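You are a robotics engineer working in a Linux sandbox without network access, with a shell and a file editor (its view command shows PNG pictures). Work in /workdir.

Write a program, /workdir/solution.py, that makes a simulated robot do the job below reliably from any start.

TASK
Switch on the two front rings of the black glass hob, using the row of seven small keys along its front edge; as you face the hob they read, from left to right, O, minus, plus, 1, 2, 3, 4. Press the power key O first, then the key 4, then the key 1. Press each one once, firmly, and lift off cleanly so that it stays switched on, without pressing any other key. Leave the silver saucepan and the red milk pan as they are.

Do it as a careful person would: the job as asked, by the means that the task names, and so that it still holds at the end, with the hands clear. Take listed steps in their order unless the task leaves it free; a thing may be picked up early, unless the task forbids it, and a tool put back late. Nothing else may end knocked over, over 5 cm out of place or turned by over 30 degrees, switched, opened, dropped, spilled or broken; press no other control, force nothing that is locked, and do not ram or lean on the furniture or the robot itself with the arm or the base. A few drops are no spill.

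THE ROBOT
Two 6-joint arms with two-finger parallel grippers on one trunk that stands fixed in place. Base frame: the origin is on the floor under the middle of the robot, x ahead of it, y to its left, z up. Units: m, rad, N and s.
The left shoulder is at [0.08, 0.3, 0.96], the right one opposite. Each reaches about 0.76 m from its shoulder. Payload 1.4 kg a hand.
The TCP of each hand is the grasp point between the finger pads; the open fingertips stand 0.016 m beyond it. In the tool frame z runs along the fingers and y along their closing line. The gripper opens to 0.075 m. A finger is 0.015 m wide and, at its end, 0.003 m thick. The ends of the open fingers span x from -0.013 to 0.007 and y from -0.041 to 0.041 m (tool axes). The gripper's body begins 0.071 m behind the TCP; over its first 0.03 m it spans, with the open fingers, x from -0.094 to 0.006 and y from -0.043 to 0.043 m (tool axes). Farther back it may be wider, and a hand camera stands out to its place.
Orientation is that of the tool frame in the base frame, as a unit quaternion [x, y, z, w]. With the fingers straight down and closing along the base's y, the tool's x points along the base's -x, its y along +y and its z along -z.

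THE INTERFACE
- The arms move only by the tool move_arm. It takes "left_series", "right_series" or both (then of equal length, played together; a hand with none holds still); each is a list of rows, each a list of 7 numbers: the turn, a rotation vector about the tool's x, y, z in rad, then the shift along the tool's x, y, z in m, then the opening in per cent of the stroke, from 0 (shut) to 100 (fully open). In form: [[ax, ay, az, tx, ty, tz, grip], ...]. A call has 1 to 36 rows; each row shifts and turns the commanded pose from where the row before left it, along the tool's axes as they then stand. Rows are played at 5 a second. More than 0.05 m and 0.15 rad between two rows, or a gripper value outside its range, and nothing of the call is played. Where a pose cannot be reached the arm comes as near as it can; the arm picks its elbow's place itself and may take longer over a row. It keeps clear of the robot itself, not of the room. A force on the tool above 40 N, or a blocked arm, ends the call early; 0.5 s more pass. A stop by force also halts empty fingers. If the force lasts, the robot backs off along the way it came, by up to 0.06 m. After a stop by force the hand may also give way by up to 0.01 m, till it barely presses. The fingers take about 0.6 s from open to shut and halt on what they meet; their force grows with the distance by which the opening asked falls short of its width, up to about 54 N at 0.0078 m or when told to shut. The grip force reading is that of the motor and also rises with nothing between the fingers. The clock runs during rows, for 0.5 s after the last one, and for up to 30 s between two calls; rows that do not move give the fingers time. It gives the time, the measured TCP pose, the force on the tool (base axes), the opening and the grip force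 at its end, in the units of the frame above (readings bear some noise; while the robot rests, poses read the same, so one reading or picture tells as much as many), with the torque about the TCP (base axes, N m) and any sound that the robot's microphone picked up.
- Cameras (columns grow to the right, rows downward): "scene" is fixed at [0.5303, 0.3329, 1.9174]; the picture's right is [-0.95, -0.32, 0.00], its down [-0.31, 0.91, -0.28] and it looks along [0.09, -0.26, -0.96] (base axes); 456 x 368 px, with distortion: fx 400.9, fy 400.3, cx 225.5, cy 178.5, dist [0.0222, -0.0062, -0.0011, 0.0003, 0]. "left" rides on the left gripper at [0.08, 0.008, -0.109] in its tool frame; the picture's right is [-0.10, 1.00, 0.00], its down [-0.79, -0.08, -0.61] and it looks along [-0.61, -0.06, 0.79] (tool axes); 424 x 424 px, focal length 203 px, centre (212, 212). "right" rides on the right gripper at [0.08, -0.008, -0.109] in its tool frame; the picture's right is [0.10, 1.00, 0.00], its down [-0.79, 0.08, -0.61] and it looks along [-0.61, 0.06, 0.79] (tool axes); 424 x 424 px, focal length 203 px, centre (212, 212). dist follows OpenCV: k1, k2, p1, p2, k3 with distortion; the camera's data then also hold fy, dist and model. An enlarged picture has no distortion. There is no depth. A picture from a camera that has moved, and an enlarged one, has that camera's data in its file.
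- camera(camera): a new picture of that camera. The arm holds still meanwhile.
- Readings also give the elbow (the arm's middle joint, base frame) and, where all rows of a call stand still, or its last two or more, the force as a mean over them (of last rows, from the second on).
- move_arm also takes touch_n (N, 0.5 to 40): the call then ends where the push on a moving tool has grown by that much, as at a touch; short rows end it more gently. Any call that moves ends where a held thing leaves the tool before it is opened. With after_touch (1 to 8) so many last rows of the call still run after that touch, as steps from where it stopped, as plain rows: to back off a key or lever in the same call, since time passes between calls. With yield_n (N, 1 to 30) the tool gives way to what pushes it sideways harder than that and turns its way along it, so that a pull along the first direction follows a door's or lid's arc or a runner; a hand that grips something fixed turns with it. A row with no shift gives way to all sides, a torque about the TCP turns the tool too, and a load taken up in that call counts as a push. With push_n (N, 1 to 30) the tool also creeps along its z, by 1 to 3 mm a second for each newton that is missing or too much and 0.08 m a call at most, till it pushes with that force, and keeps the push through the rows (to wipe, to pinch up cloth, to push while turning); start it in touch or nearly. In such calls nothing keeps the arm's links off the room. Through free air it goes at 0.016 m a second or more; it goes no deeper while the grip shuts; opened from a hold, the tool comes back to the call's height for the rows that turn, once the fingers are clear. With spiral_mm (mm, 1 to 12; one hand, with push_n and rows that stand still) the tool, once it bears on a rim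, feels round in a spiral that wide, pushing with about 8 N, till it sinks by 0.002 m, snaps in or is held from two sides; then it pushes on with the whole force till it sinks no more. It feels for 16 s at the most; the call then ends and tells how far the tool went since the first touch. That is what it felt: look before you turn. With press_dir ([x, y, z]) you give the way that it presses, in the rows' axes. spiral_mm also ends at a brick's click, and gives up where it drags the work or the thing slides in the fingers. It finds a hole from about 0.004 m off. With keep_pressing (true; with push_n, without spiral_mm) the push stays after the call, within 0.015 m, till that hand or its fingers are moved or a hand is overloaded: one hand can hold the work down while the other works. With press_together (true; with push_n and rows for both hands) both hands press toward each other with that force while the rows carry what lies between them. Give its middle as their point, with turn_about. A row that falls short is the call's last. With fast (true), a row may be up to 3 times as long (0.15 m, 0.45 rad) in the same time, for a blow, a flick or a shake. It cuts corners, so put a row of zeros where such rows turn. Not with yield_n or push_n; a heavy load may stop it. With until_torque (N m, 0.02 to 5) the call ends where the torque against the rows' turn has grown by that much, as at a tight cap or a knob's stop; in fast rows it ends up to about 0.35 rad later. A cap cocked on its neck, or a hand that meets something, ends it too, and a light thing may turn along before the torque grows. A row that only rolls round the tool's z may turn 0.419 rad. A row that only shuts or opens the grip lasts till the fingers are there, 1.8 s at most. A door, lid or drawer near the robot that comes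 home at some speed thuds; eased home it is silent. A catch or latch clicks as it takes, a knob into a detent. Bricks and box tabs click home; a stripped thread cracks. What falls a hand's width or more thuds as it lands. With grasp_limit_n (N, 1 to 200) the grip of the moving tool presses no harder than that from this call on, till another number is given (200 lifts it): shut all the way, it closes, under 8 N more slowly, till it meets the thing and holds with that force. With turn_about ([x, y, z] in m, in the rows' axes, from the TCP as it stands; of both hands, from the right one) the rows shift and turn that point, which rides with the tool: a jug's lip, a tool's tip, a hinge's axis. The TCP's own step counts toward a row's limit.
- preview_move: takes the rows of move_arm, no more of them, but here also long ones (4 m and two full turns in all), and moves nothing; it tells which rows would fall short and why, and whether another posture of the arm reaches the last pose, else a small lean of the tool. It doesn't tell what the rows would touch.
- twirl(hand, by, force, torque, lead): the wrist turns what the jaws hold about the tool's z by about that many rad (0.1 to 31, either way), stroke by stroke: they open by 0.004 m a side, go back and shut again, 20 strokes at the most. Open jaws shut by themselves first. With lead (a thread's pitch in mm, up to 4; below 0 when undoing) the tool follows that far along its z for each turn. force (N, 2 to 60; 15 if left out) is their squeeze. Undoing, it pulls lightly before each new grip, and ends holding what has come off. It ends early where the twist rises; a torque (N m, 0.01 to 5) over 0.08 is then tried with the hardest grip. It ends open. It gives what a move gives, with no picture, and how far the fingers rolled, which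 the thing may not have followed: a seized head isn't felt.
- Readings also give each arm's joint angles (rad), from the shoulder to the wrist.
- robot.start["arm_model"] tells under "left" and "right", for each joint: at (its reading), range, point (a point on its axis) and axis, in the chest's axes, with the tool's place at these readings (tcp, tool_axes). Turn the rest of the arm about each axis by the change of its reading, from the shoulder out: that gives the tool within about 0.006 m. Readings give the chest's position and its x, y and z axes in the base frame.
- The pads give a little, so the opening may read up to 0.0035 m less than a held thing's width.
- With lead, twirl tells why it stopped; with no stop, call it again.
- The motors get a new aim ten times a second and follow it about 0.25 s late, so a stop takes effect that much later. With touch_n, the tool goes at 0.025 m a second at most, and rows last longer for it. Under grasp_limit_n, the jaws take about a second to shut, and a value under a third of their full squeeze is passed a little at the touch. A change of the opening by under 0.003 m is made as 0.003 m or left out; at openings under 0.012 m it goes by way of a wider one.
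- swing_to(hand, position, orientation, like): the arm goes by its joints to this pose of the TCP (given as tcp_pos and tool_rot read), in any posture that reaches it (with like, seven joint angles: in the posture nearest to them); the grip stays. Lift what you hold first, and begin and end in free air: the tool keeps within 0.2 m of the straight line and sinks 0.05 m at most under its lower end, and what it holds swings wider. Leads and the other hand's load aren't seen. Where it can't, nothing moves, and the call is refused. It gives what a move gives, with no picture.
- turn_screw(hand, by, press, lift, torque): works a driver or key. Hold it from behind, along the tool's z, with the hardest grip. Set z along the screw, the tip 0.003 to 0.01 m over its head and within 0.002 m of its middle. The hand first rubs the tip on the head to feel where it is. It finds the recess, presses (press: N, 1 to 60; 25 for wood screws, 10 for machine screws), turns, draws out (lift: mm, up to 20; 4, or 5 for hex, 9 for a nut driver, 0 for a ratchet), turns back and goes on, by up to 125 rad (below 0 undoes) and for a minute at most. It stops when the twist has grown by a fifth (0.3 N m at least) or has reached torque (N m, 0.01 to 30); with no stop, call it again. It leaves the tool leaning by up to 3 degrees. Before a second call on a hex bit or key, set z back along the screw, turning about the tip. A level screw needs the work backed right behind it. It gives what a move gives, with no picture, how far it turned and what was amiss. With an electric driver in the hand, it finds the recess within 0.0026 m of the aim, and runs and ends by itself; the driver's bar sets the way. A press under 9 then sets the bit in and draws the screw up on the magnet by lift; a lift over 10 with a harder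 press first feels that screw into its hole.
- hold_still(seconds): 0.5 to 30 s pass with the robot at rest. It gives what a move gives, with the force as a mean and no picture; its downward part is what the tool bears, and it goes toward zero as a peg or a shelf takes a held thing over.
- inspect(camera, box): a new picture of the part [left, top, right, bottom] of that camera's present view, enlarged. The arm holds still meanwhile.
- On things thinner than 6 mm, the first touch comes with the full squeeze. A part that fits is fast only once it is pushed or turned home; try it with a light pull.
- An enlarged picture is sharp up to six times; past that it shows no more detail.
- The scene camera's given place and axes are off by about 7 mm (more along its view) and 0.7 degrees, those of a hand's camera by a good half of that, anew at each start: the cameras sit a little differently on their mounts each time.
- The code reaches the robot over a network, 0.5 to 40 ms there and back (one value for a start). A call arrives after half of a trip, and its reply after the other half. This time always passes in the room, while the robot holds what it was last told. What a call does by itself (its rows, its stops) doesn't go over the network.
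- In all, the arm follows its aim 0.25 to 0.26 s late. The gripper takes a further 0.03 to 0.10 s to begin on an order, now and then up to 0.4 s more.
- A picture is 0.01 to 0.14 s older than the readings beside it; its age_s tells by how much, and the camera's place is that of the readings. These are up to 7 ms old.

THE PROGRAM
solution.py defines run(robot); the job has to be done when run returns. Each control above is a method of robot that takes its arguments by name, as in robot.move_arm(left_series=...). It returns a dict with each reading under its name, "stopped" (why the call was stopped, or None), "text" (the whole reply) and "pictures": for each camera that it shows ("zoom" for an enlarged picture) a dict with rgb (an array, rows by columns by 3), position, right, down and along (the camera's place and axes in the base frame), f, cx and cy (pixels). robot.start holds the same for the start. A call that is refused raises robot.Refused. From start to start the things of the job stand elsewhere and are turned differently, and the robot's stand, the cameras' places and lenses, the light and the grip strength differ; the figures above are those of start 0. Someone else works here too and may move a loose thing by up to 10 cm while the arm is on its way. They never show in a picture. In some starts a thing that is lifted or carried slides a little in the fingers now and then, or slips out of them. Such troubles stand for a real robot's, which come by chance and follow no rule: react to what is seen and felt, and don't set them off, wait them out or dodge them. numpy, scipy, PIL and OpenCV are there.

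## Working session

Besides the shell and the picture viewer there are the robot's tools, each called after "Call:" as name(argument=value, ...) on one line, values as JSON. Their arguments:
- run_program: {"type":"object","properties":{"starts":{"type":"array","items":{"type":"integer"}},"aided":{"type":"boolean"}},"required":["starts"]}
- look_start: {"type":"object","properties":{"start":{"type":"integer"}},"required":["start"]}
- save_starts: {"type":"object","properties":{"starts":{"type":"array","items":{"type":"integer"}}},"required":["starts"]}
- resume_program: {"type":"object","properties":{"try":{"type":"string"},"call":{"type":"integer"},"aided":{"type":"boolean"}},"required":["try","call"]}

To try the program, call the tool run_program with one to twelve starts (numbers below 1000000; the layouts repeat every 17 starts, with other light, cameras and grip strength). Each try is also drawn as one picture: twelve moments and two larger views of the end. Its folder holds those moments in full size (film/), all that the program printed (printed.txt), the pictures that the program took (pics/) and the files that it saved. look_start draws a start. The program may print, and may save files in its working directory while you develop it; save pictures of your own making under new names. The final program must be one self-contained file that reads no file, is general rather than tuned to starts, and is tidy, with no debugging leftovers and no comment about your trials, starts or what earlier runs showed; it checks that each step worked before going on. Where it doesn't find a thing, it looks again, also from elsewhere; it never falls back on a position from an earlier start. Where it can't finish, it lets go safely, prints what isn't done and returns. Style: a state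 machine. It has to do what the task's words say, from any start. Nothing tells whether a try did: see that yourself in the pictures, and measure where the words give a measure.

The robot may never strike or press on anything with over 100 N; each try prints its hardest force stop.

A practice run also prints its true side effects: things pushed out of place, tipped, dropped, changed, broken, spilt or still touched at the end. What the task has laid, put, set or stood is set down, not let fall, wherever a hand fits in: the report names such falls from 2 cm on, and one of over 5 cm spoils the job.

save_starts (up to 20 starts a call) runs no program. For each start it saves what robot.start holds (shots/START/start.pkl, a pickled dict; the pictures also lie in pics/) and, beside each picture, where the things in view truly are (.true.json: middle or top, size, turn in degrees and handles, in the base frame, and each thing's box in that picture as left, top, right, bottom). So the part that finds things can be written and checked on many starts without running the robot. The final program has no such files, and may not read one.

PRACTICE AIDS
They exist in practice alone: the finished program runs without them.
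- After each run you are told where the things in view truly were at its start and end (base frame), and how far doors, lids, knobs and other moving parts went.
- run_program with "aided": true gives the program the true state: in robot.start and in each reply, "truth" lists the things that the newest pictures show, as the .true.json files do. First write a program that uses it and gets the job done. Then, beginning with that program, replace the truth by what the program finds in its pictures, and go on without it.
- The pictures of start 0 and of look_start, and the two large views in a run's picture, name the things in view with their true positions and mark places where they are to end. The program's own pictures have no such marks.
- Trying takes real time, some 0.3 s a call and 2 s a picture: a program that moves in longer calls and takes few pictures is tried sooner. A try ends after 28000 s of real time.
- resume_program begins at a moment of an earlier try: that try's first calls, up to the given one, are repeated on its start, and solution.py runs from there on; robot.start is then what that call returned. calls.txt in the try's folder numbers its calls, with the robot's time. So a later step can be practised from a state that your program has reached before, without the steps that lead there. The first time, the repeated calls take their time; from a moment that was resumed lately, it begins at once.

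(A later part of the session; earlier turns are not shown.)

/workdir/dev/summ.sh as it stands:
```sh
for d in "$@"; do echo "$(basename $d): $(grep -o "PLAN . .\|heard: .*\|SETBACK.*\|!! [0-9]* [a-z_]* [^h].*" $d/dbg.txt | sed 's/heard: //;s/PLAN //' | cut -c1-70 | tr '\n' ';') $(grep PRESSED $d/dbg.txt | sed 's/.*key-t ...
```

Call:
run_program(starts=[119])

```text
start 119: the program ran to its end; ended at 90 s after 74 calls; force stops 0; side effects: none; picture: runs/014_start119/film.png
truly, at the start (base frame, m): hob power key middle [0.554, 0.258, 0.911], slid to -0.0 (shut 0.0, open 0.002); hob four zone key middle [0.554, -0.002, 0.911], slid to -0.0 (shut 0.0, open 0.002); hob one zone key middle [0.554, 0.118, 0.911], slid to -0.0 (shut 0.0, open 0.002); hob two zone key middle [0.554, 0.078, 0.911], slid to -0.0 (shut 0.0, open 0.002); hob three zone key middle [0.554, 0.038, 0.911], slid to -0.0 (shut 0.0, open 0.002); hob plus key middle [0.554, 0.178, 0.911], slid to -0.0 (shut 0.0, open 0.002); hob minus key middle [0.554, 0.218, 0.911], slid to -0.0 (shut 0.0, open 0.002); milk pan middle [0.647, 0.047, 0.962], turned -178.0 degrees; saucepan middle [0.798, 0.256, 0.97], turned 0.0 degrees; oven function knob middle [0.498, 0.276, 0.8], turned to -0.0 degrees (shut 0.0, open 180.0); oven temperature knob middle [0.498, -0.022, 0.8], turned to -0.0 degrees (shut 0.0, open 260.0); oven manual middle [0.735, 0.515, 0.915], turned 42.0 degrees; fridge door middle [0.527, -0.665, 1.065], turned to 0.0 degrees (shut 0.0, open 100.0); oven door middle [0.517, 0.128, 0.509], turned to -0.0 degrees (shut 0.0, open 86.0)
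truly, at the end (base frame, m): hob power key middle [0.554, 0.258, 0.911], slid to -0.0 (shut 0.0, open 0.002); hob four zone key middle [0.554, -0.002, 0.911], slid to -0.0 (shut 0.0, open 0.002); hob one zone key middle [0.554, 0.118, 0.911], slid to -0.0 (shut 0.0, open 0.002); hob two zone key middle [0.554, 0.078, 0.911], slid to -0.0 (shut 0.0, open 0.002); hob three zone key middle [0.554, 0.038, 0.911], slid to -0.0 (shut 0.0, open 0.002); hob plus key middle [0.554, 0.178, 0.911], slid to -0.0 (shut 0.0, open 0.002); hob minus key middle [0.554, 0.218, 0.911], slid to -0.0 (shut 0.0, open 0.002); milk pan middle [0.647, 0.047, 0.962], turned -178.0 degrees; saucepan middle [0.798, 0.256, 0.97], turned 0.0 degrees; oven function knob middle [0.498, 0.276, 0.8], turned to -0.0 degrees (shut 0.0, open 180.0); oven temperature knob middle [0.498, -0.022, 0.8], turned to -0.0 degrees (shut 0.0, open 260.0); fridge door middle [0.527, -0.665, 1.065], turned to 0.0 degrees (shut 0.0, open 100.0)
truly, parts that move: hob power key slides from 0 (shut) to 2 (open) mm: -0 at the start, -0 to 1.2 on the way, -0 at the end; hob four zone key slides from 0 (shut) to 2 (open) mm: -0 at the start, -0 to 1.1 on the way, -0 at the end; hob one zone key slides from 0 (shut) to 2 (open) mm: -0 at the start, -0 to 1.3 on the way, -0 at the end; hob two zone key slides from 0 (shut) to 2 (open) mm: -0 at the start, -0 to -0 on the way, -0 at the end; hob three zone key slides from 0 (shut) to 2 (open) mm: -0 at the start, -0 to -0 on the way, -0 at the end; hob plus key slides from 0 (shut) to 2 (open) mm: -0 at the start, -0 to -0 on the way, -0 at the end; hob minus key slides from 0 (shut) to 2 (open) mm: -0 at the start, -0 to -0 on the way, -0 at the end; oven function knob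 turns from 0 (shut) to 180 (open) degrees: -0 at the start, -0 to -0 on the way, -0 at the end
key O clicked
key 4 clicked
ring 4 glows
key 1 clicked
ring 1 glows
done: both front rings are on and the hands are clear
```

View /workdir/runs/014_start119/film.png

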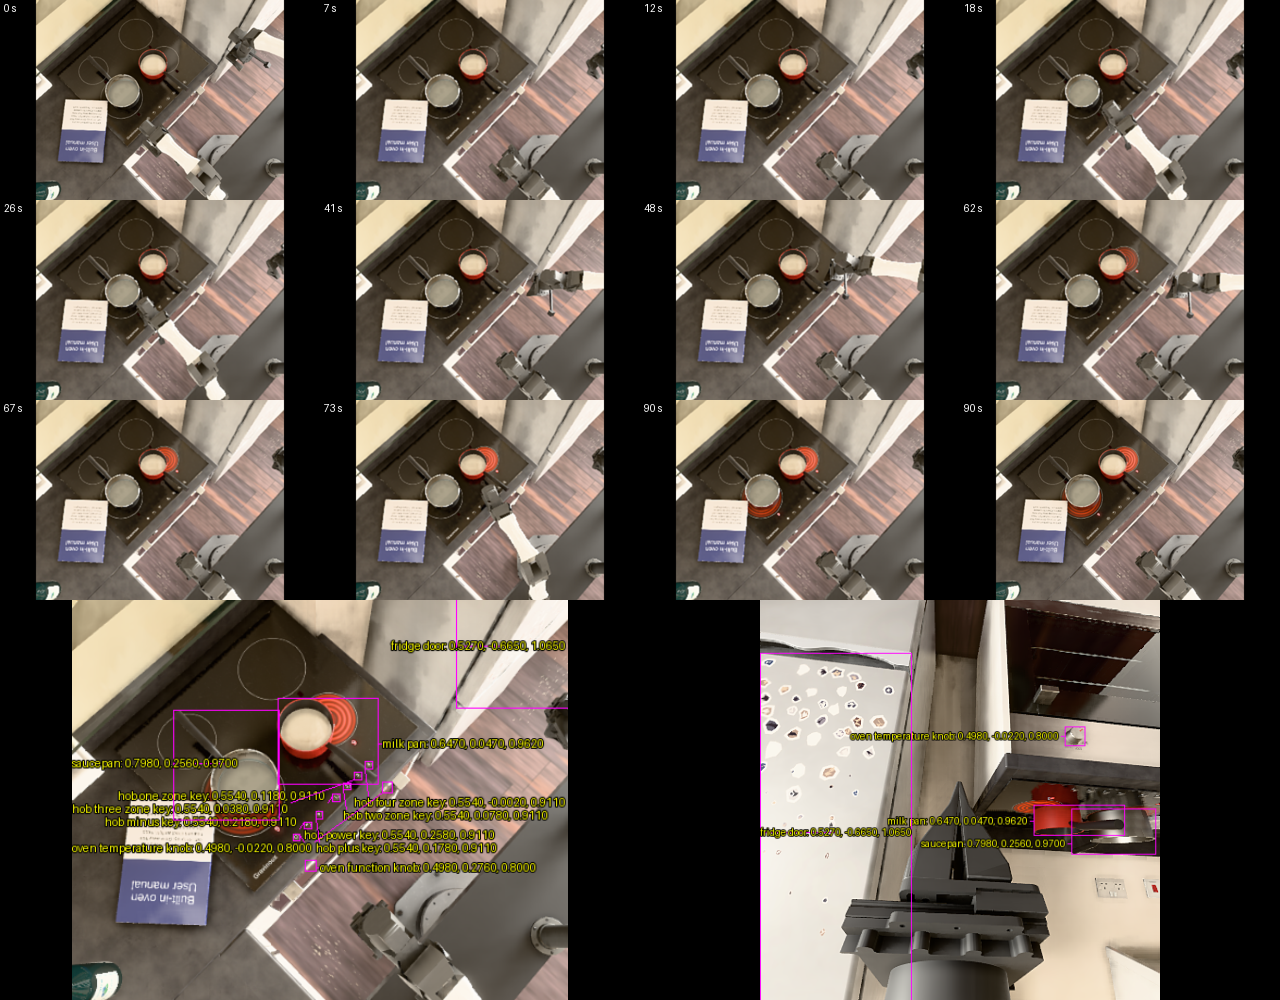

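```bash
cd /workdir && sh dev/summ.sh runs/014_start* ; cut -c1-150 runs/014_start119/dbg.txt | grep -v " rim "
```

```text
014_start119: O l;click;4 r;click;1 l;click;  [-2. -2.8 0.8]  [1. 1.4 1.7]  [-1.3 -0.9 0.1]  cpu 15.4
   mv 1 l tip [361.1 300.1 889.2] lag [ 3.9  0.1 -0.7] rot [ 0. -0. -0.] F [ 6.5 -0.4 -0.4]
   mv 2 l tip [ 287.4  300.4 1037.4] lag [ 1.4  0.5 -3.3] rot [ 0.1  0.4 -0.2] F [ 0.5 -1.8 -0.6]
   mv 3 r tip [ 360.4 -298.4  887.8] lag [ 2.4 -0.1 -0.5] rot [ 0.2 -0.1  0. ] F [ 5.5 -0.5  0.2]
   mv 4 r tip [ 287.9 -299.7 1039.4] lag [ 0.4  0.2 -1.1] rot [0.2 0.3 0. ] F [ 2.4  0.8 -0.1]
   fit 6 f1700 O:0.96 -:0.97 +:0.98 2:0.97 1:0.97 4:0.96 3:0.95 rot [-0.1 -0.   0.1]
HOB [548.9 246.8 918. ] [548.9 246.8 922.7]
   handle 8 milk pan 182 1.11 2nd 0.20
   handle 9 saucepan 1 1.18 2nd 0.34
   mount [ 3.   2.1 -2.7] 0.85
   mv 12 l tip [ 286.3  300.7 1038.9] lag [ 0.3  0.8 -1.8] rot [ 0.1  0.2 -0.2] F [-1.6  1.4 -3.4]
PLAN O left (0 28 15) room 2.5 score 5.7 away [-8.9 -0.   4.5] 1
   mv 14 l tip [467.6 245.  978. ] lag [-0.7 -0.9  1. ] rot [-0.4 -0.2  0.3] F [-4.4  1.5 -2.2]
   fit 15 f718 O:0.93 +:0.94 -:0.93 rot [1.4 0.3 1.8]
   sight O key [553.2 261.7 912.4] key-tip [ 85.6  16.7 -65.6]
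   mv 17 l tip [517.7 261.3 945.9] lag [-3.9 -1.4  1.3] rot [0.1 0.2 0.2] F [-4.4  1.  -0.7]
   fit 18 f657 O:0.93 -:0.95 +:0.94 rot [1.3 0.3 1.8]
   sight O key [554.  261.  911.8] key-tip [ 36.4  -0.3 -34.1]
   mv 20 l tip [556.9 260.8 929.5] lag [-1.1 -1.6  2. ] rot [ 0.3 -0.1  0.3] F [-5.5 -0.2 -0.5]
   fit 21 f582 O:0.92 -:0.93 +:0.93 rot [1.1 0.3 1.5]
   sight O key [554.5 258.5 911.8] key-tip [ -2.4  -2.3 -17.7]
   !! 22 move_arm heard: click
   mv 22 l tip [554.7 260.2 909.2] lag [19.  -0.  35.1] rot [-0.1 -6.7  0.2] F [-7.6  1.   5.1]
   fit 23 f416 -:0.94 +:0.94 1:0.86 O:0.74 rot [0.9 0.6 2. ]
   sight O key [552.7 257.5 910. ] key-tip [-2.  -2.8  0.8]
PRESSED O (0 28 15) key-tip [-2.  -2.8  0.8] lag [19.  -0.  35.1]
   mv 24 l tip [556.9 260.9 932.9] lag [-1.1 -1.5  0.4] rot [ 0.1 -0.3  0.1] F [-4.9  0.1 -1.4]
   mv 26 l tip [481.6 261.6 970.3] lag [ 4.1 -0.7 -2.4] rot [-0.  -0.3 -0.2] F [ 5.9 -0.3  1.9]
   mv 27 l tip [ 287.2  299.9 1043.6] lag [ 1.2 -0.8  1.1] rot [ 0.3 -0.6 -0.5] F [ 1.4 -0.3 -0.3]
   handle 29 milk pan 182 1.13 2nd 0.20
   handle 30 saucepan 1 1.17 2nd 0.34
   mount [ 4.2 -0.6  0.3] 0.91
   mv 33 r tip [ 287.6 -299.5 1039.7] lag [ 0.1  0.4 -0.8] rot [0.2 0.3 0.1] F [ 0.   0.1 -0.9]
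PLAN 4 right (30 42 75) room 2.2 score 5.1 away [-8.9 -0.   4.5] 2
   mv 35 r tip [421.4  -6.3 970.8] lag [-2.6 -4.3  1.1] rot [-0.2  0.1 -0. ] F [-2.6 -3.  -1.1]
   mv 37 r tip [475.1   2.5 970.8] lag [-1.9 -0.3  2.8] rot [ 0.  -0.4 -0.3] F [-4.6 -2.6 -1.3]
   fit 38 f755 2:0.93 4:0.95 3:0.94 rot [ 2.1 -1.4 -0.4]
   sight 4 key [555.1   2.7 922.7] key-tip [ 79.9   0.2 -48.1]
   mv 40 r tip [523.3   2.8 956.8] lag [-1.5 -0.2  3.7] rot [ 0.4 -0.7 -0.5] F [-4.7 -2.7 -3.1]
   fit 41 f662 2:0.94 4:0.94 3:0.93 rot [ 2.  -1.2 -0.4]
   sight 4 key [554.7   2.3 921.2] key-tip [ 31.4  -0.5 -35.6]
   mv 43 r tip [555.1   3.6 939.7] lag [-1.1  1.   5.2] rot [ 0.3 -0.9 -0.3] F [-5.2 -1.8 -1.3]
   fit 44 f590 2:0.94 4:0.94 3:0.91 rot [ 2.  -1.1 -0.4]
   sight 4 key [554.2   2.4 920.4] key-tip [ -0.9  -1.2 -19.3]
   !! 45 move_arm heard: click
   mv 45 r tip [552.7   1.  914.9] lag [20.2 17.9 60.2] rot [ 6.5 -7.7  0.6] F [-5.3 -2.3  8.1]
   fit 46 f578 2:0.94 3:0.93 rot [ 1.5 -0.6 -0.3]
   sight 4 key [553.7   2.4 916.6] key-tip [1.  1.4 1.7]
PRESSED 4 (30 42 75) key-tip [1.  1.4 1.7] lag [20.2 17.9 60.2]
   mv 47 r tip [554.7   1.5 935.3] lag [-1.2 -0.8 -4.1] rot [-0.1  0.4  0.2] F [ 1.9  0.2 -2.2]
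   mv 49 r tip [468.4   1.9 953.8] lag [ 0.8 -0.3 -3.1] rot [-0.6  0.6  0.3] F [6.  3.9 2.2]
   mv 50 r tip [417.1   0.5 954. ] lag [ 1.4 -1.3 -2.1] rot [-0.5  0.6  0.3] F [5.8 4.1 0.7]
   mv 51 r tip [ 288.  -300.2 1039.2] lag [-0.7 -1.5 -2.9] rot [-0.1 -0.  -0.2] F [ 0.5  1.5 -2.2]
   glow 52 4 True
   handle 54 milk pan 182 1.12 2nd 0.23
   handle 55 saucepan 1 1.19 2nd 0.33
PLAN 1 left (-30 35 -15) room 2.5 score 5.7 away [-8.9 -0.   4.5] 1
   mv 58 l tip [467.7 126.2 977.4] lag [-4.5  2.9  1. ] rot [0.3 0.1 0.6] F [-2.8  1.5 -0.4]
   fit 59 f590 2:0.94 +:0.94 1:0.94 rot [0.1 1.1 0.6]
   sight 1 key [555.6 119.3 910.7] key-tip [ 87.9  -6.8 -66.7]
   mv 61 l tip [523.3 116.4 942.9] lag [-4.4 -0.1  0.1] rot [0.5 0.6 0.3] F [-4.9  1.1 -0.5]
   fit 62 f498 +:0.93 2:0.94 1:0.92 rot [0.1 1.  0.8]
   sight 1 key [556.1 118.9 911.4] key-tip [ 32.7   2.6 -31.6]
   mv 64 l tip [557.3 118.1 928.2] lag [-3.2 -0.8 -0. ] rot [0.4 0.2 0.2] F [-6.1  1.  -1.7]
   fit 65 f439 +:0.93 1:0.92 2:0.92 rot [0.1 1.  0.9]
   sight 1 key [555.8 117.  911.4] key-tip [ -1.5  -1.1 -16.8]
   !! 66 move_arm heard: click
   mv 66 l tip [556.5 117.4 909. ] lag [ 19.1 -10.8  40.9] rot [-2.9 -7.1 -0.3] F [ 0.4 -1.   7.9]
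   fit 67 f363 1:0.77 +:0.92 2:0.88 3:0.84 rot [0.6 1.3 1.1]
   sight 1 key [555.1 116.5 909.1] key-tip [-1.3 -0.9  0.1]
PRESSED 1 (-30 35 -15) key-tip [-1.3 -0.9  0.1] lag [ 19.1 -10.8  40.9]
   mv 68 l tip [560.2 116.9 934.6] lag [-0.4 -1.9  1.3] rot [ 0.  -0.2  0. ] F [-4.7  0.9 -1.3]
   mv 70 l tip [482.4 118.2 970.4] lag [ 2.4 -0.6 -3.1] rot [ 0.   0.1 -0.3] F [ 4.9 -0.9  1.3]
   mv 71 l tip [ 288.2  299.6 1043.1] lag [ 0.6 -1.1  0. ] rot [ 0.2 -0.1  0.3] F [ 0.9 -2.2  2.7]
   glow 72 1 True
   glow 73 1 True
   glow 74 4 True
cpu 15.404076148
```

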